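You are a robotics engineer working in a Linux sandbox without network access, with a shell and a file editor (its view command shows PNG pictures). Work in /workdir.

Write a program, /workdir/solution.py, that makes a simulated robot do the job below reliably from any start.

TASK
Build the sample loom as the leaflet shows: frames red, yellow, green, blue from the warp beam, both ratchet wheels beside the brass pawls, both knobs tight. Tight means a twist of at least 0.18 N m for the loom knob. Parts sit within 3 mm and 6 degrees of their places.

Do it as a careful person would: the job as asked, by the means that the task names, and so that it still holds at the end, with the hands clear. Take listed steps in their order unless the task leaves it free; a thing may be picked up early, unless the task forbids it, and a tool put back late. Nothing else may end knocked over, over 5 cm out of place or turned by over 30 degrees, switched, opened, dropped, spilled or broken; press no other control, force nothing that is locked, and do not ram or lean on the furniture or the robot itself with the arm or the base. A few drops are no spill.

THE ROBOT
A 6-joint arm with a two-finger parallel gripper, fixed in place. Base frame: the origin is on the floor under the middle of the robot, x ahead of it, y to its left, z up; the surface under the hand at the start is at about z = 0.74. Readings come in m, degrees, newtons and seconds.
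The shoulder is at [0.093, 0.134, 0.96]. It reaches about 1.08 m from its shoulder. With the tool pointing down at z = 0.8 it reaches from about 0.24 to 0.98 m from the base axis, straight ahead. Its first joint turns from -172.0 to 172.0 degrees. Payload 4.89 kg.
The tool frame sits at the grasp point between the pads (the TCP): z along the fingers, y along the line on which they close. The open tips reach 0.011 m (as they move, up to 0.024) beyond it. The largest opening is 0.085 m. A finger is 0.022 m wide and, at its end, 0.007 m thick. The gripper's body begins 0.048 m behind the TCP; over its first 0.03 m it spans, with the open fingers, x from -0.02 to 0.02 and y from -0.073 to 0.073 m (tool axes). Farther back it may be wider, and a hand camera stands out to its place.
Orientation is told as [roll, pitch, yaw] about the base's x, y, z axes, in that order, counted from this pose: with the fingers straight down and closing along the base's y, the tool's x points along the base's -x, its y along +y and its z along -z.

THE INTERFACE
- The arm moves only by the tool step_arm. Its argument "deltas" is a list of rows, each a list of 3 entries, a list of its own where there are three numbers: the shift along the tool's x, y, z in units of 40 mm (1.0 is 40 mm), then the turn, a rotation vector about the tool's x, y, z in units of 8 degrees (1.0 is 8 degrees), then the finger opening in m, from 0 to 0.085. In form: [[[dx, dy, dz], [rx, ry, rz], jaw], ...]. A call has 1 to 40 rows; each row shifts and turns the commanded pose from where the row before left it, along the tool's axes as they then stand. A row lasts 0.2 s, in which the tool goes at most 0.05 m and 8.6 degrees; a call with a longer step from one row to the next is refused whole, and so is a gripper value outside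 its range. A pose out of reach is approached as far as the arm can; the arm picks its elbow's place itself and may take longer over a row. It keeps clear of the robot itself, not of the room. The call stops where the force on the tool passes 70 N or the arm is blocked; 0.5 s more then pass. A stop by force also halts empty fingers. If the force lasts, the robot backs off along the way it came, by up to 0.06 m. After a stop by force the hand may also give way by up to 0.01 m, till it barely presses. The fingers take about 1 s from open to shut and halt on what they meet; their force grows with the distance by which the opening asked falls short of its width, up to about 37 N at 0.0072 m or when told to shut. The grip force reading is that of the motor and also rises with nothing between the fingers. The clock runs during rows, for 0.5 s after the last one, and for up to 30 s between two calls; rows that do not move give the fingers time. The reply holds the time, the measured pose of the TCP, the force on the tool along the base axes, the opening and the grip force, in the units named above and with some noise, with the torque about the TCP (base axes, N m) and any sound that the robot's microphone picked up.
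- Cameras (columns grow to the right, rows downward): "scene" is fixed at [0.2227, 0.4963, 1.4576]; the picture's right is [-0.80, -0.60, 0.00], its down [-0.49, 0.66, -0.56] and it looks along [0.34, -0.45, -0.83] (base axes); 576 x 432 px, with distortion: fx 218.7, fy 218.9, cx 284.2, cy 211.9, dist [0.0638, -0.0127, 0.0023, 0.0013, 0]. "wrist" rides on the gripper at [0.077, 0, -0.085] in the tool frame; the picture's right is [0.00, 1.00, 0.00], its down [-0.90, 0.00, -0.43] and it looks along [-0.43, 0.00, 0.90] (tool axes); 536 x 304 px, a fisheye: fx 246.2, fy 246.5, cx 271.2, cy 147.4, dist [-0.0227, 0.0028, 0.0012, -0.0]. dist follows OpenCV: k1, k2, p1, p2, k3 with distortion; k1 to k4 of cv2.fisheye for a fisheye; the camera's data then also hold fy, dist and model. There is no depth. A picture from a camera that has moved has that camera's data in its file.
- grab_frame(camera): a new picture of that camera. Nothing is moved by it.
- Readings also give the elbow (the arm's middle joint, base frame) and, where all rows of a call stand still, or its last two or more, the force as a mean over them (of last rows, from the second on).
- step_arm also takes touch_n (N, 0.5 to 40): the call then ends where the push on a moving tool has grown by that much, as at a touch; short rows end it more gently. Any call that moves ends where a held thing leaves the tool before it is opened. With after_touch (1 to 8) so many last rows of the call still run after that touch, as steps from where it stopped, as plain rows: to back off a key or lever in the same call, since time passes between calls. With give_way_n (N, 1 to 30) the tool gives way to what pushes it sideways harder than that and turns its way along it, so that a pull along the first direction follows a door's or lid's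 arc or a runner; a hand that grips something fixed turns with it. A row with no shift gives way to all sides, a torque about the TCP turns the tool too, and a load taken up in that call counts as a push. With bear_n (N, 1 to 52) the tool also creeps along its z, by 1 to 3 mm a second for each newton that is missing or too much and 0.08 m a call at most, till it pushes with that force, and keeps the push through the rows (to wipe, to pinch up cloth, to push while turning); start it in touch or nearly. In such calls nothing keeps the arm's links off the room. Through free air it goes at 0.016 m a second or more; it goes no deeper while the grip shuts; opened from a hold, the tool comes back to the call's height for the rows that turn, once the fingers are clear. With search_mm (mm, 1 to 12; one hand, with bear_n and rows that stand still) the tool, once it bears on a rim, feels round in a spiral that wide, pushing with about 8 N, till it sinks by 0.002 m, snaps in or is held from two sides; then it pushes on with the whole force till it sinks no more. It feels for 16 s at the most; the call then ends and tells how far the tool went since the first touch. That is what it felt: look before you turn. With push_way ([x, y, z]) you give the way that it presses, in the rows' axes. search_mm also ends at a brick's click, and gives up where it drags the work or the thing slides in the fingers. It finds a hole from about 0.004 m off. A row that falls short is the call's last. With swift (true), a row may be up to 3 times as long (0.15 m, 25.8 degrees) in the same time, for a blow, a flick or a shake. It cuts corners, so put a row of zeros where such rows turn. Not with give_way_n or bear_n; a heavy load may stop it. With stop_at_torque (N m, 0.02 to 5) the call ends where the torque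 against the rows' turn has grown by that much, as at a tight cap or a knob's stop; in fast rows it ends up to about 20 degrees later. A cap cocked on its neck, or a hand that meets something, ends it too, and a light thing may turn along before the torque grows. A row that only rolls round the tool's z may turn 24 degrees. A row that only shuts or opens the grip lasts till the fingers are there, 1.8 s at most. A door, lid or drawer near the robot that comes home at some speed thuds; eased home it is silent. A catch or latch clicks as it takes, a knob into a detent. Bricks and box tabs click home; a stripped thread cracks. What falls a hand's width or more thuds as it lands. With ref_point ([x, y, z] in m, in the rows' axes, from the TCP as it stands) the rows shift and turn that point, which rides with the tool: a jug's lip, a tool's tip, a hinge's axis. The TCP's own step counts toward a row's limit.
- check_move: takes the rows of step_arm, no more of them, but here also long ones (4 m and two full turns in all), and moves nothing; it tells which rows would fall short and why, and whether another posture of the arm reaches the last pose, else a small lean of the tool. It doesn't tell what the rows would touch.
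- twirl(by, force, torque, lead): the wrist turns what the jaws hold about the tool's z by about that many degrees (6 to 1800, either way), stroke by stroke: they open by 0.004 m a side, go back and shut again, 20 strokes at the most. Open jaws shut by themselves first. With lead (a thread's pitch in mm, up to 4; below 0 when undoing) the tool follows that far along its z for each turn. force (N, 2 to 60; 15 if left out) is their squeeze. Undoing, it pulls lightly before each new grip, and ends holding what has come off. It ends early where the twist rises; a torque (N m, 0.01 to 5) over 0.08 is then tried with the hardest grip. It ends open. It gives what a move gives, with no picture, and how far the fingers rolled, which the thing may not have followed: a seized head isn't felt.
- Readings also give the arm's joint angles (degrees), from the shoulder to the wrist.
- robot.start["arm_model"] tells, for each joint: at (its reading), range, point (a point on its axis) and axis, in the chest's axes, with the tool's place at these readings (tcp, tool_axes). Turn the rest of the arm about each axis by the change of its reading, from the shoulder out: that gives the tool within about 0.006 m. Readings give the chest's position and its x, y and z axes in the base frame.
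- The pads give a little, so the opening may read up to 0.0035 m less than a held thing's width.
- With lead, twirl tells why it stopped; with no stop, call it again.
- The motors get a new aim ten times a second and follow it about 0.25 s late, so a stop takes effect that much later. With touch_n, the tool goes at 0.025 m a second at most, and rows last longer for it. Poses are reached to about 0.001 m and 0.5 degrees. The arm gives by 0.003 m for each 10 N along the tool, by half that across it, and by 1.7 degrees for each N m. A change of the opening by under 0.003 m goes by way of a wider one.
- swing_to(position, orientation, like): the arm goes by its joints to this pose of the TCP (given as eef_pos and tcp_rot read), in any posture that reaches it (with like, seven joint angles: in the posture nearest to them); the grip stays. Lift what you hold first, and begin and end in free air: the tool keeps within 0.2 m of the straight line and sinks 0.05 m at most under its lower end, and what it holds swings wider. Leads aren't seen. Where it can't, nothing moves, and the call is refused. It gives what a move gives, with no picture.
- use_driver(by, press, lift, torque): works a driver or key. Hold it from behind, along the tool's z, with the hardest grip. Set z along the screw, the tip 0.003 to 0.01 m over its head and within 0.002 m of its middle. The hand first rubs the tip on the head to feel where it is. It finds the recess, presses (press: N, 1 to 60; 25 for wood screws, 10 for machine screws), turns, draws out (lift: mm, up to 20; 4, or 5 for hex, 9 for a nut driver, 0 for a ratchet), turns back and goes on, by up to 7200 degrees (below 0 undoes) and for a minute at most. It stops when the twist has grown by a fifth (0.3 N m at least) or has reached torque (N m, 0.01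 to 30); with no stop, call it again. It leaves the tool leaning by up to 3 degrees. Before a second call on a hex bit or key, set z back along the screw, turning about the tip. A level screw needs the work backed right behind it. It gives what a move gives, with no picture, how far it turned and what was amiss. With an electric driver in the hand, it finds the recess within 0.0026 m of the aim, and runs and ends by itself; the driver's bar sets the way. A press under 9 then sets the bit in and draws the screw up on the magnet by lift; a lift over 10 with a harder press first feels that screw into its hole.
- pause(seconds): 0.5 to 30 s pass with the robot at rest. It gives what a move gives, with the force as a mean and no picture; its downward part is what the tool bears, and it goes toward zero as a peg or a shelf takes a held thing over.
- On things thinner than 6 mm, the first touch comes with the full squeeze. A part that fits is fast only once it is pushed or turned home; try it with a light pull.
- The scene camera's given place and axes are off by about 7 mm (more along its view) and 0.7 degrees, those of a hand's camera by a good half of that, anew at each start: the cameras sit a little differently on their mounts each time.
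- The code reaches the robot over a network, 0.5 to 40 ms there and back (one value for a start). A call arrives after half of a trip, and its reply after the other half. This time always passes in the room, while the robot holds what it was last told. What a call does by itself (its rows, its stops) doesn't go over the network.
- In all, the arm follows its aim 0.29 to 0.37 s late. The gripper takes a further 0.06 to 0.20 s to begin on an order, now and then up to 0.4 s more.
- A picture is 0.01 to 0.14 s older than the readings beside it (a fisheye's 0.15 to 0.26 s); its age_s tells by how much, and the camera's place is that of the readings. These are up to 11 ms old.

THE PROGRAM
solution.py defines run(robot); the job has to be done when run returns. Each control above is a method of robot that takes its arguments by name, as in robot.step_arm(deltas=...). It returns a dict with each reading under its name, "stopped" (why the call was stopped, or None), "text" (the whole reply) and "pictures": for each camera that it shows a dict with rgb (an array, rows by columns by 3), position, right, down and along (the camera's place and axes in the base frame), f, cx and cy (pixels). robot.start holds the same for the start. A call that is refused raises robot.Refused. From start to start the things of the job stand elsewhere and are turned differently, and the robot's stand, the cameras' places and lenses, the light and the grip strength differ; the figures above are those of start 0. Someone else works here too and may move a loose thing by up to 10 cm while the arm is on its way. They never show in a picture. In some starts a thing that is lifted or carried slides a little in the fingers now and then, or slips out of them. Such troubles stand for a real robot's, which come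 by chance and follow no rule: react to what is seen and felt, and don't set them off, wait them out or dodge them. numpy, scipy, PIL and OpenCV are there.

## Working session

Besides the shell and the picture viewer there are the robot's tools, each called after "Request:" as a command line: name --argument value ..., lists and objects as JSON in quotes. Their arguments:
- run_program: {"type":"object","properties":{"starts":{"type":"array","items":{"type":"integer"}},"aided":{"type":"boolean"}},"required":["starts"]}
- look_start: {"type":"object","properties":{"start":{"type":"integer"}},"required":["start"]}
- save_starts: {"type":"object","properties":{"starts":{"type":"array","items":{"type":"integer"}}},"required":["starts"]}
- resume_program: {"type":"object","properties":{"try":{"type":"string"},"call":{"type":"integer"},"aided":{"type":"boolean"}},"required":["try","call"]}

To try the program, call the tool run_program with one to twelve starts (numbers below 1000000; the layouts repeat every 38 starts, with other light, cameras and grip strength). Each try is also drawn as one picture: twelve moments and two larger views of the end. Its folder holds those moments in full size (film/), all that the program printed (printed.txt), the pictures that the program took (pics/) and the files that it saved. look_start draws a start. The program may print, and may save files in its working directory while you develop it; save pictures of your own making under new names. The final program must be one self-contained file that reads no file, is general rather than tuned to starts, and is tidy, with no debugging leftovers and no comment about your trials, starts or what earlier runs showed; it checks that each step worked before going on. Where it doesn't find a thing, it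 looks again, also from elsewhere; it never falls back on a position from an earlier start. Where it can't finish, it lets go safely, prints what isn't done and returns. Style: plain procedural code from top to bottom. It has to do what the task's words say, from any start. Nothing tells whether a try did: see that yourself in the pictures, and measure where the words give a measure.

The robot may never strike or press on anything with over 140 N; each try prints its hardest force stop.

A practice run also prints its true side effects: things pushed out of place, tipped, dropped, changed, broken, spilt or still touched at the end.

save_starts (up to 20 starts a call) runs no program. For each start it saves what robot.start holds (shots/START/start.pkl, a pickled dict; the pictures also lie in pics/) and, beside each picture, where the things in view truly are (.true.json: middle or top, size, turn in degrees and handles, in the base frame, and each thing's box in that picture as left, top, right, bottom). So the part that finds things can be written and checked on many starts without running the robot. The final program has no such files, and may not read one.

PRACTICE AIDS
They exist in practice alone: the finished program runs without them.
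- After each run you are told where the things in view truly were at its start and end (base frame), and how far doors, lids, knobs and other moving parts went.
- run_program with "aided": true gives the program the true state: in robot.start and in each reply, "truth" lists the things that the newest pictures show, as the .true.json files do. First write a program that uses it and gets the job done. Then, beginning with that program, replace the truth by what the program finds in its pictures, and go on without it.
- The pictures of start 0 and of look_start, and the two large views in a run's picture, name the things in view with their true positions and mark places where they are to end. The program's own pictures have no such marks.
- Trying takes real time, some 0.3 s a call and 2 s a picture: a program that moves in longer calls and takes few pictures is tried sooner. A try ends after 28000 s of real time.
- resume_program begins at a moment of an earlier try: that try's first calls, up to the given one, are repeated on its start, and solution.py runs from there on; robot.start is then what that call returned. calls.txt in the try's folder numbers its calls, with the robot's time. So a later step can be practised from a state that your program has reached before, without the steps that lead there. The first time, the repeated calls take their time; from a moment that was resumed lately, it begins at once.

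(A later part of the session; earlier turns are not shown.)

```bash
cd /workdir; cat src/f_survey.py src/g_pick.py
```

```text
# ---------------------------------------------------------------- looking round

GOOD_FIT = 0.42
MOUNT_SIGMA = (5, 5, 8, 0.6, 0.6, 0.6)


def looking_down(place, yaw, tilt):
    return shift(*place) @ turn("z", yaw) @ turn("y", tilt) @ DOWN


def look_for_loom(job):
    """Finds the loom from high up, from further places if need be."""
    fits = []
    for bearing in (-25, -45, -5):
        place = carry(turn("z", bearing), (0.53, 0, 1.12))
        move(job, looking_down(place, bearing, 10), 0.04)
        fits.append(find_loom([photo(job)], place, 1.5))
        if fits[-1][1] > 0.4:
            break
    pose, quality = max(fits, key=lambda result: result[1])
    if quality < 0.25:
        raise Setback("the loom is not to be seen")
    return pose


def calibrate(job):
    """Looks at the loom from four sides, which gives its exact pose and the camera's exact mount."""
    middle = job.loom[:3, 3] * [1, 1, 0] + UP * 0.98
    bearing = heading(middle) - 14
    spins = np.clip((heading(job.loom[:3, 0]) - bearing) % 90 + np.arange(-180, 180, 90), -155, 155)
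    pictures = []
    for yaw, tilt in zip(bearing + spins, (0, 14, 0, 14)):
        move(job, looking_down(middle + carry(turn("z", yaw), (0.02, 0, 0)), yaw, tilt), 0.04)
        pictures.append(photo(job))
    results = []
    for flip, depth in product((0, 180), (0, -0.007, 0.007)):
        job.lens.correction = shift(z=depth)
        pose, quality = fit(pictures, LOOM, job.loom @ turn("z", flip), FLAT, (18, 12, 12, 8, 5, 3, 2),
                            mount_sigma=MOUNT_SIGMA)
        results.append((quality, pose, job.lens.correction))
    quality, job.loom, job.lens.correction = max(results, key=lambda result: result[0])
    if quality < 0.35:
        raise Setback("the loom does not show clearly")
    return pictures


def survey(job):
    """Pictures of the bench from above."""
    pictures = []
    for distance, aside in ((0.70, 22), (0.48, 30), (0.48, 0), (0.48, -22), (0.48, -44), (0.70, -32), (0.70, -12)):
        yaw = max(heading(job.loom[:3, 3]) + aside, -79)
        pictures += picture_from(job, [looking_down(carry(turn("z", yaw), (distance, 0, 1.08)), yaw, 5)], 0.02)
    return pictures


def survey_the_back(job):
    """Pictures of the back of the bench, which the fingers hide from above."""
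    pictures = []
    for along in (0.38, 0.1, -0.25):
        pictures += picture_from(job, [job.bench @ looking_down((along, depth, 0.34), 90, -22)
                                       for depth in (0.2, 0.12, 0.04, -0.04, -0.12)], 0.02)
    return pictures


def look_at(job, point, spin, distance):
    """A list with a picture of the table around this point, with the hand turned by about this spin."""
    spot = shift(*point[:2], TABLE_Z) @ turn("z", heading(point))
    return picture_from(job, [spot @ turn("yx", (-back, aside)) @ turn("z", spin * share) @ shift(-0.03, 0, distance) @ DOWN
                              for back in (0, 12, 25, 40) for aside in (0, 20, -20) for share in (1, 0.6)], 0.01)


def overlaps(pose, other):
    """Whether a part at this pose would be the other part over again."""
    parallel = other.kind == "knob" or abs(pose[:3, 0] @ other.pose[:3, 0]) > 0.95
    return parallel and (np.abs(carry(inverse(other.pose), pose[:3, 3])) < other.half + 0.003).all()


def is_taken(job, item, pose):
    """Whether the loom or another part is known to be at this pose."""
    points = carry(pose, item.shape.points)
    sunk = np.any([distance_to(shape, carry(inverse(other), points)) < -0.003 for shape, other in assembly(job)], axis=0)
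    return sunk.mean() > 0.15 or any(overlaps(pose, other) for other in job.parts
                                     if other is not item and other.pose is not None)


def backdrop(job):
    """What may hide a loose part, or be mistaken for one."""
    return [(LOOM_BULK, job.loom)] + assembly(job)[1:] + [(LEAFLET, job.leaflet)] * (job.leaflet is not None)


def sort_out(job, pictures):
    """Finds the loose parts in the survey's pictures; where two claim one spot, the better fit has it.

    Returns all the claims, the best first.
    """
    found, claims = {}, []
    for item in job.parts:
        if not item.done:
            if id(item.shape) not in found:
                found[id(item.shape)] = find_part(pictures, item, job.bench, backdrop(job))
            item.pose = None
            claims += [(quality, item, pose) for pose, quality in found[id(item.shape)] if quality > 0.12]
    claims.sort(key=lambda claim: -claim[0])
    for _, item, pose in claims:
        if item.pose is None and not is_taken(job, item, pose):
            item.pose = pose
    return claims


def get_bearings(job):
    """Finds the loom, the bench, the leaflet and the loose parts."""
    job.lens.correction, job.lens.margin = np.eye(4), 19
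    job.loom = look_for_loom(job)
    close = calibrate(job)
    job.lens.margin = 7
    pictures = survey(job)
    job.loom, _ = fit(close + pictures, LOOM, job.loom, FLAT, (3, 2, 2), mount_sigma=MOUNT_SIGMA)
    job.bench = find_bench(pictures, job.loom[:3, 3])
    pictures += survey_the_back(job)
    job.leaflet = find_leaflet(pictures, job.bench, [(LOOM_BULK, job.loom)])
    job.bare = map_bare_table(pictures, job.bench)
    sort_out(job, pictures)


# ---------------------------------------------------------------- choosing a grasp

STEEPEST_LEAN = 62
OFFSETS = {"roller": (10, 0, 20, -15, 36, -36, 50, -50), "frame": (0, 8, -8, 16, -18, 28, -28, 40, 50),
           "bar": (8, 0, 20, -15, 36, -36, 55, -55, 72), "knob": (0,)}


def square_in_hand(item, grip):
    """The pads centre the part between them and turn its sides flat against them."""
    grip = spun(item, grip, np.array([0, np.copysign(1, -grip[0, 0]), 0]))
    across = grip[:3, np.abs(grip[1, :3]).argmax()]
    square = twist(np.r_[0, 0, 0, np.cross(across, [0, np.sign(across[1]), 0])]) @ grip
    square[:3, 3] = grip[:3, 3] * [1, 0, 1]
    return square


def ways_into_place(job, item):
    """The poses at which the part is in its place, each with a spin of its own."""
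    place = job.loom @ item.place
    if item.kind == "roller":
        return [place @ turn("x", roll) for roll in (0, 10, -10)]
    return [place @ turn("z", spin) for spin in range(0, 360, 30 if item.kind == "knob" else 180)]


def room_in_place(job, item, grip):
    """For each way into its place, the room that the arm has when it holds the part like this."""
    tools = [way @ inverse(grip) for way in ways_into_place(job, item)]
    if item.kind == "knob" and angle_between(grip[:3, 2], -UP) > 4:
        return np.full(len(tools), -1.0)
    return np.minimum(*[clearance(job, [raised(tool, height) for tool in tools], 2 * item.half[1], but=item)
                        for height in (0, item.drop + 0.03)])


def strain(job, points):
    """How far these points are from the distance at which the arm works best."""
    return np.abs(np.linalg.norm((points - job.shoulder)[..., :2], axis=-1) - 0.52)


def bare_spots(job):
    """Places with bare table around them, within easy reach and with room for the arm above them."""
    points, bare = job.bare
    merit = np.minimum(bare, 0.09) - 0.15 * strain(job, points)
    spots = []
    for _ in range(16):
        spots.append(points[np.unravel_index(merit.argmax(), merit.shape)])
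        merit[np.linalg.norm(points - spots[-1], axis=2) < 0.07] = -1
    room = clearance(job, [looking_down(spot + 0.2 * UP, heading(spot), 0) for spot in spots], OPEN)
    return np.array(spots)[room > min(0.03, room.max() - MM)]


def resting_tools(job, item, grip, width, most_turns):
    """Tool poses that set the part down on bare table, at most so many turns from upright, the best first."""
    load, options = carry(grip, item.shape.points[::7]), []
    for turns, rest in item.rests:
        tool = raised(rest, -carry(rest, item.shape.points)[:, 2].min()) @ inverse(grip)
        if turns > most_turns or angle_between(tool[:3, 2], -UP) > STEEPEST_LEAN:
            continue
        tools = np.array([shift(*spot) @ turn("z", yaw) @ tool for spot in bare_spots(job) for yaw in range(0, 360, 30)])
        centres, radii = hand_and_load(tools, width + 0.02, load)
        cells = (centres - job.bare[0][0, 0]) @ job.bench[:3, :2] / MAP_CELL
        low = centres[..., 2] - radii < TABLE_Z + 0.04
        room = np.where(low, sample(job.bare[1], cells) - radii, 1).min(axis=1)
        room = np.minimum(room, clearance(job, shift(z=0.04) @ tools, width + 0.02, item, load))
        fine = (room > 0.008) & (clearance(job, tools, width + 0.01, item) > 0.5 * MM)
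        cost = turns - np.minimum(room, 0.03) + 0.08 * strain(job, tools[:, :3, 3]) + 3e-5 * np.abs(arm_for(job, tools)[1])
        options += zip(cost[fine], tools[fine])
    options.sort(key=lambda option: option[0])
    return [tool for cost, tool in options if cost < options[0][0] + 0.5]


def grasp_options(item, turns, half, turning):
    """Ways to hold the part, as (cost, offset along it, flip, pitch, roll, air between it and the pads), the best first."""
    ends = max(half[0] / MM - 11, 0) * (item.kind != "knob")
    offsets = (ends, -ends) if turning else [offset for offset in OFFSETS[item.kind] if abs(offset) <= ends]
    flips = range(0, 360, 20) if item.kind == "knob" and turns != 1 else (0, 180)
    rolls = (0, 10, -10, 18, -18, 24, -24, 30, -30, 36, -36) if item.kind == "roller" else (0,)
    pitches = (32, 40, 48, 56) if turning else (0, 8, 16, 24, 32, 40, 48)
    return sorted({(abs(offset - offsets[0]) * 0.5 * (not turning) + pitch + 0.7 * abs(roll) + 20 - air,
                    offset * MM, flip, side * pitch, roll, air * MM)
                   for offset in offsets for flip in flips for roll in rolls for air in (20, 12, 7)
                   for pitch in pitches for side in (1, -1)})


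def best_grasp(job, item, stance, progress, like=None):
    """The best grasp of the part in this stance, or None.

    With progress, it takes an upright part straight into its place and brings any other a turn nearer to upright.
    Without, it serves to lay the part somewhere else.
    """
    turns, frame, rest = stance
    direct = progress and turns == 0
    half = half_sizes(item, rest)
    width = 2 * half[1]
    best = np.inf, None
    for cost, offset, flip, pitch, roll, air in grasp_options(item, turns, half, progress and turns > 0):
        if cost >= best[0]:
            break
        lean = turn("x", roll) @ turn("y", pitch)
        sink = 0.011 * abs(np.sin(pitch * DEG))
        if item.kind == "roller":
            touch = shift(x=-offset) @ lean @ shift(z=-0.01 * (1 - abs(roll) / 50) + sink / 2)
        else:
            depth = -0.004 if item.kind == "knob" else half[2] - 0.0205
            touch = shift(-offset, 0, max(depth, 0.0025 - half[2] + sink)) @ lean
        tool = frame @ turn("z", flip) @ touch @ DOWN @ shift(z=-tip_reach(width))
        _, last, _ = arm_for(job, np.array([tool, job.tool if like is None else like]))
        cost += abs(last[0] - last[1]) / (60 if like is None else 10) + 60 * abs(tool[2, 1]) * (item.kind == "knob")
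        cost += 25 * sum(np.abs(tool - other).max(axis=0) @ [3, 0, 3, 100] < 1 for other in job.tried)
        opening = min(width + air, OPEN)
        way = [tool @ shift(z=-back) for back in (0, 0.01, 0.02, 0.04, 0.07)] + [raised(tool, 0.03)]
        if cost >= best[0] or min(clearance(job, way, opening).min(), clearance(job, [tool], width, item)[0]) < 0.5 * MM:
            continue
        beside = [tool @ shift(x, y, -0.004) for x, y in ((0.004, 0), (-0.004, 0), (0, 0.004), (0, -0.004))]
        cost += max(0, 2 * MM - clearance(job, beside, opening, item).min()) / MM * 4
        grip = square_in_hand(item, inverse(tool) @ item.pose)
        if cost < best[0] and (room_in_place(job, item, grip).max() > 0 if direct
                               else resting_tools(job, item, grip, width, turns - progress)):
            best = cost, SimpleNamespace(tool=tool, opening=opening, width=width, direct=direct)
    return best[1]


def plan_grasp(job, item, like=None):
    for progress, stance in product((True, False), sorted(stances(item, item.pose), key=lambda stance: stance[0])):
        grasp = best_grasp(job, item, stance, progress, like)
        if grasp:
            return grasp
    return None


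# ---------------------------------------------------------------- picking up

def look_closely(job, item, grasp):
    """Two pictures of the part: one from aside, one from over the grasp."""
    middle = item.pose[:3, 3]
    aims = [grasp.tool] if grasp else [looking_down(middle + 0.05 * UP, heading(middle) + yaw, tilt)
                                       for tilt in (0, -15, 15, -30, 30) for yaw in (0, 90, -90)]
    pictures = []
    for views in ([shift(-0.02, side * aside, -back) for back in (0.13, 0.09, 0.17) for aside in (0.07, 0.04)
                   for side in (1, -1)], [shift(z=-back) for back in (0.07, 0.09, 0.05, 0.12)]):
        pictures += picture_from(job, [aim @ view for aim in aims for view in views], 0.004)
    return pictures


def best_way_up(pictures, item, pose, reaches, blockers):
    """The best fit, with its quality, among this pose and those that look much the same from afar."""
    poses = [pose]
    if item.kind == "knob":
        poses += [shift(*pose[:3, 3]) @ turn("z", yaw) @ turn("y", tilt)
                  for tilt in (0, 45, 90, 180) for yaw in range(0, 360, 45 if tilt % 180 else 360)]
    elif item.kind != "frame":
        poses += [pose @ (turn("z", 180) if item.kind == "roller" else turn("x", 90))]
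    return max((judge(pictures, item, start, reaches, blockers) for start in poses), key=lambda result: result[1])


def tumbled_fits(job, item, pictures, middle):
    """The poses near this point at which the pictures may show the part, each with its quality, the best first."""
    blockers, place = assembly(job), job.loom @ item.place
    poses = tumbled_poses(pictures, item, middle, blockers, False)
    if np.linalg.norm((middle - job.loom[:3, 3])[:2]) < 0.28:
        poses += tumbled_poses(pictures, item, middle, blockers, True) + [place, raised(place, item.drop)]
    fits = [best_way_up(pictures, item, pose, (8, 5, 3, 2), blockers) for pose in poses]
    return sorted([result for result in fits if not is_taken(job, item, result[0])], key=lambda result: -result[1])


def last_seen(job, item):
    return [] if item.pose is None else [item.pose]


def look_around(job, item):
    """The poses that the part may have near the place to which it has strayed."""
    if item.strayed_to is None:
        return []
    pictures = [picture for spin in (-90, 0, 90) for picture in look_at(job, item.strayed_to, spin, 0.26)]
    fits = tumbled_fits(job, item, pictures, item.strayed_to) if len(pictures) > 1 else []
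    return [pose for pose, quality in fits if quality > max(0.15, fits[0][1] / 2)][:3]


def look_everywhere(job, item):
    """The poses that the part may have anywhere on the bench, which is seen from another side at each search."""
    spots = [(along, depth, 0) for depth, way in ((0.1, 1), (0.36, -1)) for along in way * np.linspace(-0.5, 0.5, 5)]
    spin = (0, 90, -90)[job.searches % 3]
    claims = sort_out(job, [picture for spot in carry(job.bench, spots) for picture in look_at(job, spot, spin, 0.3)])
    return [pose for _, owner, pose in claims if owner is item and not is_taken(job, item, pose)][:4]


def exact_pose(job, item, grasp):
    """The part's pose from close by, or None if it is not where it is taken to be."""
    pictures, blockers = look_closely(job, item, grasp), assembly(job)
    if not pictures:
        return None
    fits = [best_way_up(pictures, item, item.pose, (16, 10, 6, 3, 2), blockers)]
    if item.strayed_to is not None and len(pictures) > 1 and fits[0][1] < 0.62:
        fits += [(pose, quality - 0.05) for pose, quality in tumbled_fits(job, item, pictures, item.pose[:3, 3])
                 if np.linalg.norm(pose[:3, 3] - item.pose[:3, 3]) < 0.05]
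    pose, quality = max(fits, key=lambda result: result[1])
    return pose if min(quality, judge(pictures[-1:], item, pose, (2,), blockers)[1]) > GOOD_FIT else None


def locate(job, item):
    """Finds the part, wherever it has got to, and returns a grasp for it, or None if there is no room for one."""
    if job.jaw < OPEN:
        if clearance(job, [job.tool], OPEN, leeway=1)[0] < 0.01:
            move(job, raised(job.aim, 0.04))
        set_jaw(job, OPEN)
    for search in (last_seen, look_around, look_everywhere):
        for guess in search(job, item):
            item.pose = guess
            grasp = plan_grasp(job, item)
            item.pose = exact_pose(job, item, grasp)
            if item.pose is None:
                item.strayed_to, job.bumps = guess[:3, 3], []
                continue
            for twin in job.parts:
                if twin is not item and twin.shape is item.shape and twin.pose is not None and overlaps(item.pose, twin):
                    twin.pose, twin.strayed_to = None, item.strayed_to
            return plan_grasp(job, item, grasp and grasp.tool)
    job.searches += 1
    raise Setback("it is not to be found")


def back_off(job, trouble):
    move(job, job.tool @ shift(z=-0.05))
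    raise Setback(trouble)


def take_hold(job, item, grasp):
    tool, way = grasp.tool, grasp.tool[:3, 2]
    job.jaw = grasp.opening
    job.tried.append(tool)
    if np.linalg.norm(np.cross(job.tool[:3, 3] - tool[:3, 3], way)) > 0.02 or angle_between(job.tool[:3, 0], tool[:3, 0]) > 10:
        travel(job, tool @ shift(z=-0.06))
    settle(job, tool @ shift(z=-0.032), (0, 0, 0.02), 1.2 * MM)
    pose, quality = judge([photo(job)], item, item.pose, (5, 3, 2), assembly(job))
    if quality < 0.3 or np.linalg.norm(np.cross(pose[:3, 3] - item.pose[:3, 3], way)) > 0.004:
        back_off(job, "it is no longer where it was")
    if not feel_towards(job, tool, 0.003, 3.5):
        if (tool[:3, 3] - job.tool[:3, 3]) @ way > 0.005:
            job.bumps += [(BUMP, job.tool @ shift(0, side * (job.jaw / 2 + 0.0035), tip_reach(job.jaw)) @ DOWN)
                          for side in (1, -1)]
            back_off(job, "a finger met something")
        move(job, job.tool @ shift(z=-0.002))
    set_jaw(job, 0)
    job.grip, job.width = square_in_hand(item, inverse(job.tool) @ item.pose), grasp.width
    if abs(job.gap + 0.0015 - grasp.width) > 0.0035 or check_grip(job, item, photo(job)) < 0.25:
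        set_jaw(job, grasp.opening)
        back_off(job, "the fingers did not shut on it as planned")
    job.held = item


def pick_up(job, item, grasp):
    take_hold(job, item, grasp)
    if not feel_towards(job, raised(job.aim, 0.03), 0.006, 10):
        let_go(job, item)
        raise Setback("it does not come free")


def check_grip(job, item, picture):
    """Measures anew how the part sits in the fingers, where it may have slid or tipped, and tells how well it shows.

    A frame held by a bar shows edge-on, so there only its outline is trusted, and only close to where it was.
    """
    edge_on, pads = job.width < 0.01, shift(z=tip_reach(job.gap) - 0.008)
    slips = [(0, 0)] if edge_on else product((0, 0.005, 0.01), (0,) if item.kind == "knob" else (0, -6, 6, -12, 12))
    fits = []
    for slide, tip in slips:
        grip = pads @ shift(z=slide) @ turn("y", tip) @ inverse(pads) @ job.grip
        fits.append(fit([picture], item.shape, picture.tool @ grip, (0.1 if edge_on else 1.2, 0.5, 4, 0.4, 3, 0.4),
                        (12, 8, 5, 3, 2), assembly(job), pivot=inverse(grip) @ pads, creases=not edge_on))
        if fits[0][1] > 0.6:
            break
    best = max(fits, key=lambda result: result[1])
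    pose, quality = best if best[1] > fits[0][1] + 0.18 else fits[0]
    if quality > 0.3:
        job.grip = inverse(picture.tool) @ pose
    return quality


def grip_is_sure(job, item, picture):
    """Measures the grip anew and tells whether the picture leaves no doubt about it.

    Of a frame that is held edge-on, it is the end towards the camera that gives away a tilt.
    """
    before = job.grip
    quality = check_grip(job, item, picture)
    if job.width > 0.01:
        return quality > 0.3
    edges = visible_edges(picture, item.shape, picture.tool @ job.grip, creases=False)
    end = (np.abs(edges.tangents[:, 1]) > 0.9) & (carry(job.grip, edges.points)[:, 0] > 0)
    if end.any() and np.median(match_edges(picture, edges, picture.tool @ job.grip, 2).score[end]) < 0.15:
        return False
    return quality > 0.62 and angle_between(before[:3, 2], job.grip[:3, 2]) < 3.5
```

```bash
cd /workdir; cat src/h_place.py src/i_room.py src/k_run.py; cat dev/x9.py; cat dev/z_debug.py; cat dev/show.sh
```

```text
# ---------------------------------------------------------------- putting down

KNOB_TWIST, KNOB_PITCH = 0.26, 1.0
SEAT_FIT = {"roller": 0.3, "frame": 0.56, "bar": 0.45, "knob": 0.35}
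SEAT_TOLERANCE = np.array([3.5 * MM, 3 * MM, 6 * MM, 5 * DEG, 5 * DEG, 5 * DEG])
NUDGES = np.array([(0, 0), (0, 0), (0, 0.8), (0, -0.8), (0.8, 0), (-0.8, 0), (0, 1.6), (0, -1.6)])


def let_go(job, item):
    set_jaw(job, job.width + (0.0045 if job.width < 0.01 else 0.01))
    job.held, item.pose = None, job.tool @ job.grip
    back = job.aim @ shift(z=-0.03)
    follow(job, line(job, job.aim, back, 0.006) + line(job, back, raised(back, 0.04), 0.02))


def best_resting_tool(job, item):
    """The tool pose for setting the held part down, if possible so that it can be taken well from there."""
    tools = resting_tools(job, item, job.grip, job.width, 2)
    if not tools:
        raise Setback("there is no room to set it down")
    for tool in tools[:40:3]:
        item.pose = tool @ job.grip
        if best_grasp(job, item, stances(item, item.pose)[0], True):
            return tool
    return tools[0]


def set_down(job, item):
    """Puts the held part on bare table, as near to upright as the grip allows."""
    tool = best_resting_tool(job, item)
    travel(job, raised(tool, 0.05))
    place = tool @ job.grip
    check_grip(job, item, photo(job))
    tool = place @ inverse(job.grip)
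    move(job, raised(tool, 0.02), 0.01)
    feel_towards(job, raised(tool, -0.004), 0.0015, 3.5)
    let_go(job, item)


def check_loom(job, picture):
    """Measures anew where the loom stands and tells whether the picture shows it there."""
    blockers = assembly(job)[1:] + ([(job.held.shape, picture.tool @ job.grip)] if job.held else [])
    pose, quality = fit([picture], LOOM, job.loom, (3, 3, 0.02, 0.01, 0.01, 1), (6, 3, 2), blockers)
    if quality > 0.4:
        job.loom = pose
    return quality


def find_loom_again(job):
    """Looks for a loom that has been moved."""
    pictures = []
    for spin in (0, 60):
        travel(job, looking_down(job.loom[:3, 3] * [1, 1, 0] + 1.04 * UP, heading(job.loom[:3, 3]) + spin, 0))
        pictures.append(photo(job))
    held = [(job.held.shape, picture.tool @ job.grip) for picture in pictures if job.held]
    pose, quality = find_loom(pictures, job.loom[:3, 3], 0.7, held)
    if quality < 0.25:
        raise Setback("the loom is not to be seen")
    job.loom = pose @ turn("z", 0 if pose[:3, 0] @ job.loom[:3, 0] > 0 else 180)


def best_way_in(job, item):
    """The index of the way into place that leaves the arm room and turns the wrist least."""
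    room = room_in_place(job, item, job.grip)
    if room.max() < -0.002:
        raise Setback("it cannot go in as it is held")
    last = arm_for(job, np.array([way @ inverse(job.grip) for way in ways_into_place(job, item)] + [job.tool]))[1]
    spin = np.abs(last[:-1] - last[-1] * (item.kind != "knob")) * (item.kind != "roller")
    return int(np.argmax(np.minimum(room, 0.002) - spin * 1e-6))


def put_in(job, item):
    """Lowers the held part into its place."""
    over_loom = max(item.drop + 0.03, LOOM.high[2] + 0.02 + item.half[2] - item.place[2, 3])
    for _ in range(2):
        choice = best_way_in(job, item)
        travel(job, raised(ways_into_place(job, item)[choice] @ inverse(job.grip), over_loom))
        if check_loom(job, photo(job)) > 0.3:
            break
        find_loom_again(job)
    for nudge in NUDGES:
        move(job, raised(ways_into_place(job, item)[choice] @ inverse(job.grip), item.drop + 0.014), 0.01)
        picture = photo(job)
        if not grip_is_sure(job, item, picture) and job.doubts < 2:
            job.doubts += 1
            break
        check_loom(job, picture)
        if room_in_place(job, item, job.grip)[choice] < -0.002:
            break
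        goal = shift(*job.loom[:3, :2] @ nudge * MM) @ ways_into_place(job, item)[choice] @ inverse(job.grip)
        settle(job, raised(goal, item.drop + 0.005), carry(job.grip, (0, 0, -item.half[2])), 0.5 * MM)
        goal = shift(*(job.aim[:3, 3] - goal[:3, 3]) * [1, 1, 0]) @ goal
        if feel_towards(job, raised(goal, item.drop - 0.005), 0.0012, 3.5):
            if item.drop < 0.02 or move(job, raised(goal, 0.008), 0.004, touch_n=9):
                feel_towards(job, raised(goal, -0.008), 0.0012, 5)
        if job.tool[2, 3] - goal[2, 3] < (0.008 if item.kind == "knob" else 0.006):
            return
    move(job, raised(job.aim, item.drop + 0.03), 0.01)
    raise Setback("it does not go in as it is held")


def twirl(job, degrees):
    """Turns the knob and tells whether the twist rose to that of a tight one."""
    take_reading(job, job.robot.twirl(by=degrees, force=15, torque=KNOB_TWIST, lead=KNOB_PITCH))
    job.aim, job.jaw = job.tool, job.gap
    return "twist" in (job.reading["stopped"] or "")


def tighten(job, item):
    """Screws the knob down till the twist rises, and tells whether it then holds that twist."""
    start, job.held = carry(job.tool, job.grip[:3, 3]), None
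    height, thread = job.tool[2, 3], start[2] - (job.loom @ item.place)[2, 3]
    for turns in (2, 4, 6, 8):
        if twirl(job, 720) and twirl(job, 60):
            return True
        if job.gap < job.width:
            break
        place = shift(*start[:2], height - np.clip(thread, 0, turns * KNOB_PITCH * MM))
        feel_towards(job, place @ turn("z", lean_and_yaw(job.tool)[1]) @ DOWN, 0.004, 5)
    return False


def seated(job, item):
    """Whether a new picture shows the part in its place."""
    picture = photo(job)
    check_loom(job, picture)
    place = job.loom @ item.place
    pose, quality = fit([picture], item.shape, place, (3, 3, 3, 1, 3, 1), (8, 5, 3, 2), assembly(job))
    return quality > SEAT_FIT[item.kind] and (np.abs(untwist(inverse(place) @ pose)) < SEAT_TOLERANCE).all()


def is_home(job, item):
    """Whether the part was last seen in its place; a knob may be anywhere on its stud."""
    error = inverse(job.loom @ item.place) @ item.pose
    offset = error[:3, 3] - UP * np.clip(error[2, 3], 0, item.drop * (item.kind == "knob"))
    cosine = {"roller": error[0, 0], "knob": error[2, 2]}.get(item.kind, np.abs(np.diag(error)).min())
    return np.linalg.norm(offset) < 2.3 * MM and cosine > np.cos(5 * DEG)


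# ---------------------------------------------------------------- making room

def in_the_way(job, item):
    """A loose part that alone keeps the hand from this one, or None."""
    for other in job.parts:
        if other is item or other.done or other.pose is None or np.linalg.norm((other.pose - item.pose)[:3, 3]) > 0.15:
            continue
        pose, other.pose = other.pose, None
        grasp = plan_grasp(job, item)
        other.pose = pose
        if grasp and plan_grasp(job, other):
            return other
    return None


def freest_step(job, item):
    """The short level step that takes the part farthest from the things around it."""
    steps = np.array([carry(turn("z", yaw), (0.05, 0, 0)) for yaw in range(0, 360, 20)])
    points = carry(item.pose, item.shape.points[::5])
    swept = np.vstack([points + share * step for step in steps for share in (0.3, 0.6, 1)])
    room = np.min([distance_to(shape, carry(inverse(pose), swept)) for shape, pose in obstacles(job, item)[1:]], axis=0)
    room = room.reshape(len(steps), -1)
    return steps[(np.minimum(room, 0.06).mean(axis=1) + np.minimum(room.min(axis=1), 0.02)).argmax()]


def rake_clear(job, item):
    """Reaches behind the part with shut fingers and draws it to where it has more room."""
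    step, job.bumps = freest_step(job, item), []
    top = carry(item.pose, item.shape.points)[:, 2].max()
    tips = np.vstack([grid_points(shift(*item.pose[:2, 3], max(top - depth, TABLE_Z + 0.004)), (0.2, 0.2), 0.003).reshape(-1, 3)
                      for depth in (0.006, 0.016)])
    away = [distance_to(item.shape, carry(inverse(item.pose), tips + share * step)) for share in (0, 0.15, 0.3, 0.45)]
    tips = tips[(away[0] > 0.008) & (np.min(away, axis=0) < 0)]
    leans = [turn("z", heading(step) + yaw) @ turn("xy", lean) @ DOWN @ shift(z=-tip_reach(0))
             for yaw in range(0, 360, 90) for lean in ((0, 0), (25, 0), (-25, 0), (0, 25), (0, -25))]
    tools = np.array([shift(*tip) @ lean for tip in tips[::len(tips) // 300 + 1] for lean in leans]).reshape(-1, 4, 4)
    room = np.min([clearance(job, tools @ shift(z=-back), 0) for back in (0, 0.02, 0.06)]
                  + [clearance(job, shift(*share * step) @ tools, 0, item) for share in (0.5, 1)], axis=0)
    if not (room > 0.0015).any():
        raise Setback("there is no room to take it")
    tool = tools[(np.minimum(room, 0.004) - 0.01 * np.linalg.norm(tools[:, :3, 3] - item.pose[:3, 3], axis=1) + (room > 0.0015)).argmax()]
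    set_jaw(job, 0)
    travel(job, tool @ shift(z=-0.06))
    item.pose, item.strayed_to = None, item.pose[:3, 3] + step
    if not feel_towards(job, tool, 0.002, 3.5):
        move(job, job.tool @ shift(z=-0.002))
    move(job, shift(*step) @ job.aim, 0.002, touch_n=8)
    move(job, shift(*-0.1 * step) @ job.aim @ shift(z=-0.06))


def make_room(job, item):
    """Takes away what keeps the hand from the part, or else draws the part out."""
    other = in_the_way(job, item)
    grasp = other and locate(job, other)
    if grasp:
        pick_up(job, other, grasp)
    else:
        rake_clear(job, item)


# ---------------------------------------------------------------- the job

def new_job(robot):
    start, raw = robot.start, robot.start["pictures"]["wrist"]
    job = SimpleNamespace(robot=robot, jaw=OPEN, held=None, grip=None, width=None, loom=None, bench=None, leaflet=None,
                          bare=None, bumps=[], tried=[], doubts=0, searches=0, parts=parts_list(),
                          shoulder=np.add(start["chest position"], start["arm_model"]["point"][0]))
    take_reading(job, start)
    job.aim = job.tool
    job.lens = SimpleNamespace(focal=np.array([raw["f"], raw["fy"]]), centre=np.array([raw["cx"], raw["cy"]]),
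                               dist=np.array(raw["dist"]), mount=inverse(job.tool) @ camera_pose(raw),
                               correction=np.eye(4), margin=19, greys=[])
    return job


def begin(job):
    for _ in range(3):
        try:
            return get_bearings(job)
        except Setback as setback:
            print(f"Looking round: {setback}")
    raise Setback("the loom and its parts could not be made out")


def advance(job, item):
    """Finds the part and does what it needs next; tells whether it is then in its place."""
    if job.held:
        set_down(job, job.held)
        job.tried = []
    grasp = locate(job, item)
    home = is_home(job, item)
    if home and item.kind != "knob":
        return True
    if grasp is None:
        make_room(job, item)
        return False
    if home:
        take_hold(job, item, grasp)
        if feel_towards(job, raised(job.aim, 0.016), 0.0012, 5):
            put_in(job, item)
    else:
        pick_up(job, item, grasp)
        if not grasp.direct:
            return False
        put_in(job, item)
    fast = item.kind != "knob" or tighten(job, item)
    let_go(job, item)
    if not (fast and (home or seated(job, item))):
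        raise Setback("it does not sit right")
    return True


def build_in(job, item):
    """Brings one part into its place, trying anew after each setback."""
    job.bumps, job.tried, job.doubts, job.searches = [], [], 0, 0
    latest = job.reading["time"] + 1000
    for _ in range(14):
        try:
            item.done = advance(job, item)
        except Setback as setback:
            print(f"{item.name}: {setback}")
        if item.done:
            return
        if job.searches > 2 or job.reading["time"] > latest:
            break
    raise Setback(f"the {item.name} could not be put in")


def stand_back(job):
    """Sets down whatever is still held and takes the hand well clear."""
    try:
        if job.held:
            set_down(job, job.held)
    except Setback:
        if job.held:
            feel_towards(job, raised(job.tool, TABLE_Z - job.tool[2, 3]), 0.004, 3.5)
            let_go(job, job.held)
    if job.loom is not None:
        yaw = heading(job.loom[:3, 3])
        travel(job, looking_down(carry(turn("z", yaw), (0.5, 0, 1.08)), yaw, 0))


def run(robot):
    job = new_job(robot)
    try:
        begin(job)
        for item in job.parts:
            build_in(job, item)
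    except (Setback, robot.Refused) as trouble:
        print(f"Stopped: {trouble}.")
    try:
        stand_back(job)
    except (Setback, robot.Refused) as trouble:
        print(f"The hand is not clear: {trouble}.")
    missing = [item.name for item in job.parts if not item.done]
    print("Not done: " + ", ".join(missing) + "." if missing else "The loom is built.")
def knob_trials(job, rng):
    global NUDGES
    board, knob = job.parts[10], job.parts[11]
    build_in(job, board); end = job.reading['time'] + 560
    for size in (0.9, 1.3, 1.7, 1.1, 2.1, 1.5, 0.5, 1.9, 1.3, 2.5, 1.1, 1.7):
        if job.reading['time'] > end: break
        try:
            if not job.held:
                grasp = locate(job, knob)
                if grasp is None: break
                pick_up(job, knob, grasp)
                if not grasp.direct: set_down(job, knob); continue
            a = rng.uniform(0, 6.28); NUDGES = np.array([(size * np.cos(a), size * np.sin(a)), (0, 0), (0, 0)])
            _log('=== trial', size, NUDGES[0]); put_in(job, knob)
            _log('=== down', _six(inverse(job.loom @ knob.place) @ job.tool @ job.grip)); photo(job)
            job.held = None; twirl(job, 240); photo(job); z = job.tool[2, 3]; set_jaw(job, 0)
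            free = feel_towards(job, raised(job.aim, 0.016), 0.0012, 5)
            _log('=== free', free, job.gap)
            if not free:
                take_reading(job, job.robot.twirl(by=-600, force=15, lead=-1)); job.aim = job.tool; set_jaw(job, 0)
                if not feel_towards(job, raised(job.aim, 0.016), 0.0012, 5): _log('=== STUCK'); let_go(job, knob); break
            if job.gap > 0.02: job.held = knob; check_grip(job, knob, photo(job))
            else: knob.pose, knob.strayed_to = None, job.tool[:3, 3]
        except Setback as e: _log('=== setback', e)
def dev_run(robot):
    global plan_grasp
    job = new_job(robot); begin(job); rng = np.random.default_rng(int(job.lens.focal[0] * 1000))
    near = lambda x, y: np.linalg.norm(job.loom[:2, 3] - (x, y)) < 0.008
    if near(0.453, -0.457) or near(0.439, -0.642):
        build_in(job, job.parts[0])
        if near(0.453, -0.457) and abs(job.lens.focal[0] - F57) > 1e-3:
            locate(job, job.parts[1]); rake_clear(job, job.parts[1])
        for i in (1, 10, 11): build_in(job, job.parts[i])
    else:
        knob_trials(job, rng)
    stand_back(job)
F57 = 246.2


# ---- development wrappers (never part of the final file)
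import pickle, time, copy, functools, traceback
np.set_printoptions(precision=2, suppress=True, linewidth=200)
_D = SimpleNamespace(n=0, pics=0, log=None, job=None, truth=None, t0=time.time(), depth=0, drop=None)
def _log(*a):
    if _D.log is None: _D.log = open('log.txt', 'w')
    print(' ' * _D.depth + ' '.join(str(x) for x in a), file=_D.log, flush=True)
def _desc(T): return f'{T[:3,3]*1000} yaw {heading(T[:3,0]):.2f} tilt {angle_between(T[:3,2],UP):.1f}'
def _six(T): return untwist(T) / np.array([MM] * 3 + [DEG] * 3)
class _Robot:
    def __init__(s, r): s.r = r; s.start = r.start; s.Refused = r.Refused
    def __getattr__(s, name):
        f = getattr(s.r, name)
        def g(**k):
            if name == 'step_arm' and _D.drop is not None and _D.job.held and (_D.drop < len(k['deltas'])):
                rows = [[r[0], r[1], r[2] if i < _D.drop else min(_D.job.width + 0.008, .085)] for i, r in enumerate((k['deltas'] + [[[0,0,0],[0,0,0],0]] * 3)[:_D.drop + 3])][:40]
                _D.drop = None; f(deltas=rows); q = f(deltas=[[[0, 0, 0], [0, 0, 0], 0.0]]); q['stopped'] = 'FORCED DROP'
            else:
                if name == 'step_arm' and _D.drop is not None and _D.job.held: _D.drop -= len(k['deltas'])
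                q = f(**k)
            _D.n += 1
            if 'truth' in q: _D.truth = q['truth']
            if name == 'grab_frame': _D.raw = q['pictures']
            elif 'eef_pos' in q:
                o = {a: b for a, b in k.items() if a != 'deltas'}
                _log(f"#{_D.n} {name} rows {len(k.get('deltas', []))} {o} t {q.get('time')} p {np.array(q['eef_pos'])*1000} r {q['tcp_rot']} F {q['contact_force']} T {q['wrist_torque']} gap {q['finger_gap']*1000:.1f} {q['grasp_force']}", q['stopped'] or '',
                     *[l for l in q['text'].split('\n') if 'sound' in l.lower() or 'heard' in l.lower() or name not in ('step_arm', 'pause') and not l.startswith(('time', 'eef', 'tcp', 'contact', 'wrist', 'finger_', 'grasp', 'elbow', 'chest', 'truth'))])
            return q
        return g
def _state(job):
    return dict(loom=job.loom, bench=job.bench, leaflet=job.leaflet, lens=copy.deepcopy(job.lens), held=job.held and job.held.name, grip=job.grip, tool=job.tool, gap=job.gap, jaw=job.jaw,
                parts={p.name: (p.pose, p.done) for p in job.parts}, call=_D.n, width=job.width, shoulder=job.shoulder)
def _wrap(name, after=None, quiet=False):
    f = globals()[name]
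    def g(*a, **k):
        it = [x.name for x in a if hasattr(x, 'kind')]
        if not quiet: _log('>', name, *it); _D.depth += 1
        t = time.process_time()
        try: r = f(*a, **k)
        except Setback as e:
            _log('!! Setback', name, e); raise
        finally:
            if not quiet: _D.depth -= 1
        if after: after(r, *a, **k)
        if time.process_time() - t > 3 and not quiet: _log('<', name, f'cpu {time.process_time()-t:.0f}s')
        return r
    globals()[name] = g
def _photo(r, job):
    _D.pics += 1; r.n = _D.n
    pickle.dump(dict(_state(job), raw=_D.raw['wrist'], truth=_D.truth), open(f'p{_D.n:04d}.pkl', 'wb'))
    _log(f'#{_D.n} photo', *([(t['centre'], t['yaw'], t['tilt']) for t in _D.truth or [] if 'knob' in t['name'] and t['centre'][2] > 0.85]))
def _tr(name, pose):
    name = 'cross beam' if 'cross' in name else 'loom knob' if 'knob' in name else name
    ts = [t for t in _D.truth or [] if t['name'] == name]
    if not ts: return ''
    t = min(ts, key=lambda t: np.linalg.norm(pose[:3, 3] - t['centre']))
    return f"truth d {(pose[:3,3]-t['centre'])*1000} dyaw {wrap(heading(pose[:3,0])-t['yaw']-(0 if name=='loom frame' else 90)):.1f} tilt {t['tilt']}"
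def _place(job, item):
    name = 'cross beam' if 'cross' in item.name else 'loom knob' if 'knob' in item.name else item.name
    ts = [t for t in _D.truth or [] if t['name'] == name]; lo = [t for t in _D.truth or [] if t['name'] == 'loom frame']
    if not ts or not lo: return ''
    t = min(ts, key=lambda t: np.linalg.norm((job.loom @ item.place)[:3, 3] - t['centre']))
    return f"truth d {((np.array(t['centre']) - lo[0]['centre']) @ job.loom[:3, :3] + [0, -.002 * (item.kind != 'roller'), .068] - item.place[:3, 3]) * 1000} tilt {t['tilt']}"
def _judge(r, pictures, item, pose, reaches, *a):
    if reaches[0] != 8 and (item.kind != 'knob' or reaches[0] != 16 or r[1] > 0.55): _log('judge', len(pictures), f'q {r[1]:.2f}', _desc(r[0]), _tr(item.name, r[0]))
_wrap('photo', _photo, True)
_wrap('judge', _judge, True)
_wrap('calibrate', lambda r, job: _log('calib', _six(job.lens.correction), _desc(job.loom), _tr('loom frame', job.loom @ shift(z=.068))))
_wrap('sort_out', lambda r, job, p: [_log(i.name, None if i.pose is None else _desc(i.pose) + _tr(i.name, i.pose)) for i in job.parts if not i.done])
_wrap('plan_grasp', lambda r, job, item, *a: _log('grasp', *([_six(inverse(stances(item, item.pose)[0][1]) @ r.tool @ DOWN), f'open {r.opening*1000:.0f} direct {r.direct} turns {stances(item, item.pose)[0][0]}'] if r else [None])))
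_wrap('fit', lambda r, *a, **k: setattr(_D, 'fit', r), True)
_wrap('seated', lambda r, job, item: _log(f'seat {r} q {_D.fit[1]:.2f}', _six(inverse(job.loom @ item.place) @ _D.fit[0]), _place(job, item)), True)
_wrap('is_home', lambda r, job, item: r and _log('HOME', _six(inverse(job.loom @ item.place) @ item.pose), _place(job, item)), True)
_wrap('check_grip', lambda r, job, item, p, *a: _log(f'grip q {np.round(r, 2)}', _six(job.grip @ DOWN), _tr(item.name, p.tool @ job.grip)), True)
_wrap('grip_is_sure', lambda r, *a: r or _log('DOUBT'), True)
_wrap('tumbled_fits', lambda r, job, item, *a: [_log(f'tumbled q {q:.2f}', _desc(p), _tr(item.name, p)) for p, q in r[:3]], True)
_wrap('check_loom', lambda r, job, p, *a: _log(f'loom q {np.round(r, 2)}', _desc(job.loom), _tr('loom frame', job.loom @ shift(z=.068))), True)
_wrap('settle', lambda r, job, goal, pt, *a: _log('settled', _six(inverse(goal @ shift(*pt)) @ job.tool @ shift(*pt))), True)
for _n in WRAPPED:
    if _n in globals(): _wrap(_n)
_run, _new_job = run, new_job
def new_job(robot):
    _D.job = _new_job(robot); return _D.job
def run(robot):
    try: (globals().get('dev_run') or _run)(_Robot(robot))
    except Exception:
        _log(traceback.format_exc()); print(traceback.format_exc()[-200:])
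    _log(f'real {time.time()-_D.t0:.0f}s cpu {time.process_time():.0f}s calls {_D.n} pics {_D.pics}')
    if _D.job: pickle.dump(dict(_state(_D.job), bare=_D.job.bare), open('end.pkl', 'wb'))
#!/bin/bash
# show.sh run 'from' [n]
awk "/$2/,0" /workdir/runs/$1/log.txt | grep -v '> travel\|> plan_grasp\|> creep\|photo$' | sed -e 's/step_arm //' -e 's/{} //' -e 's/stopped in row/STOP/' -e 's/: the force on the tool changed.*/ touch/' -e 's/, / /g' -e 's/  */ /g' | cut -c1-${W:-170} | head -${3:-60}
```

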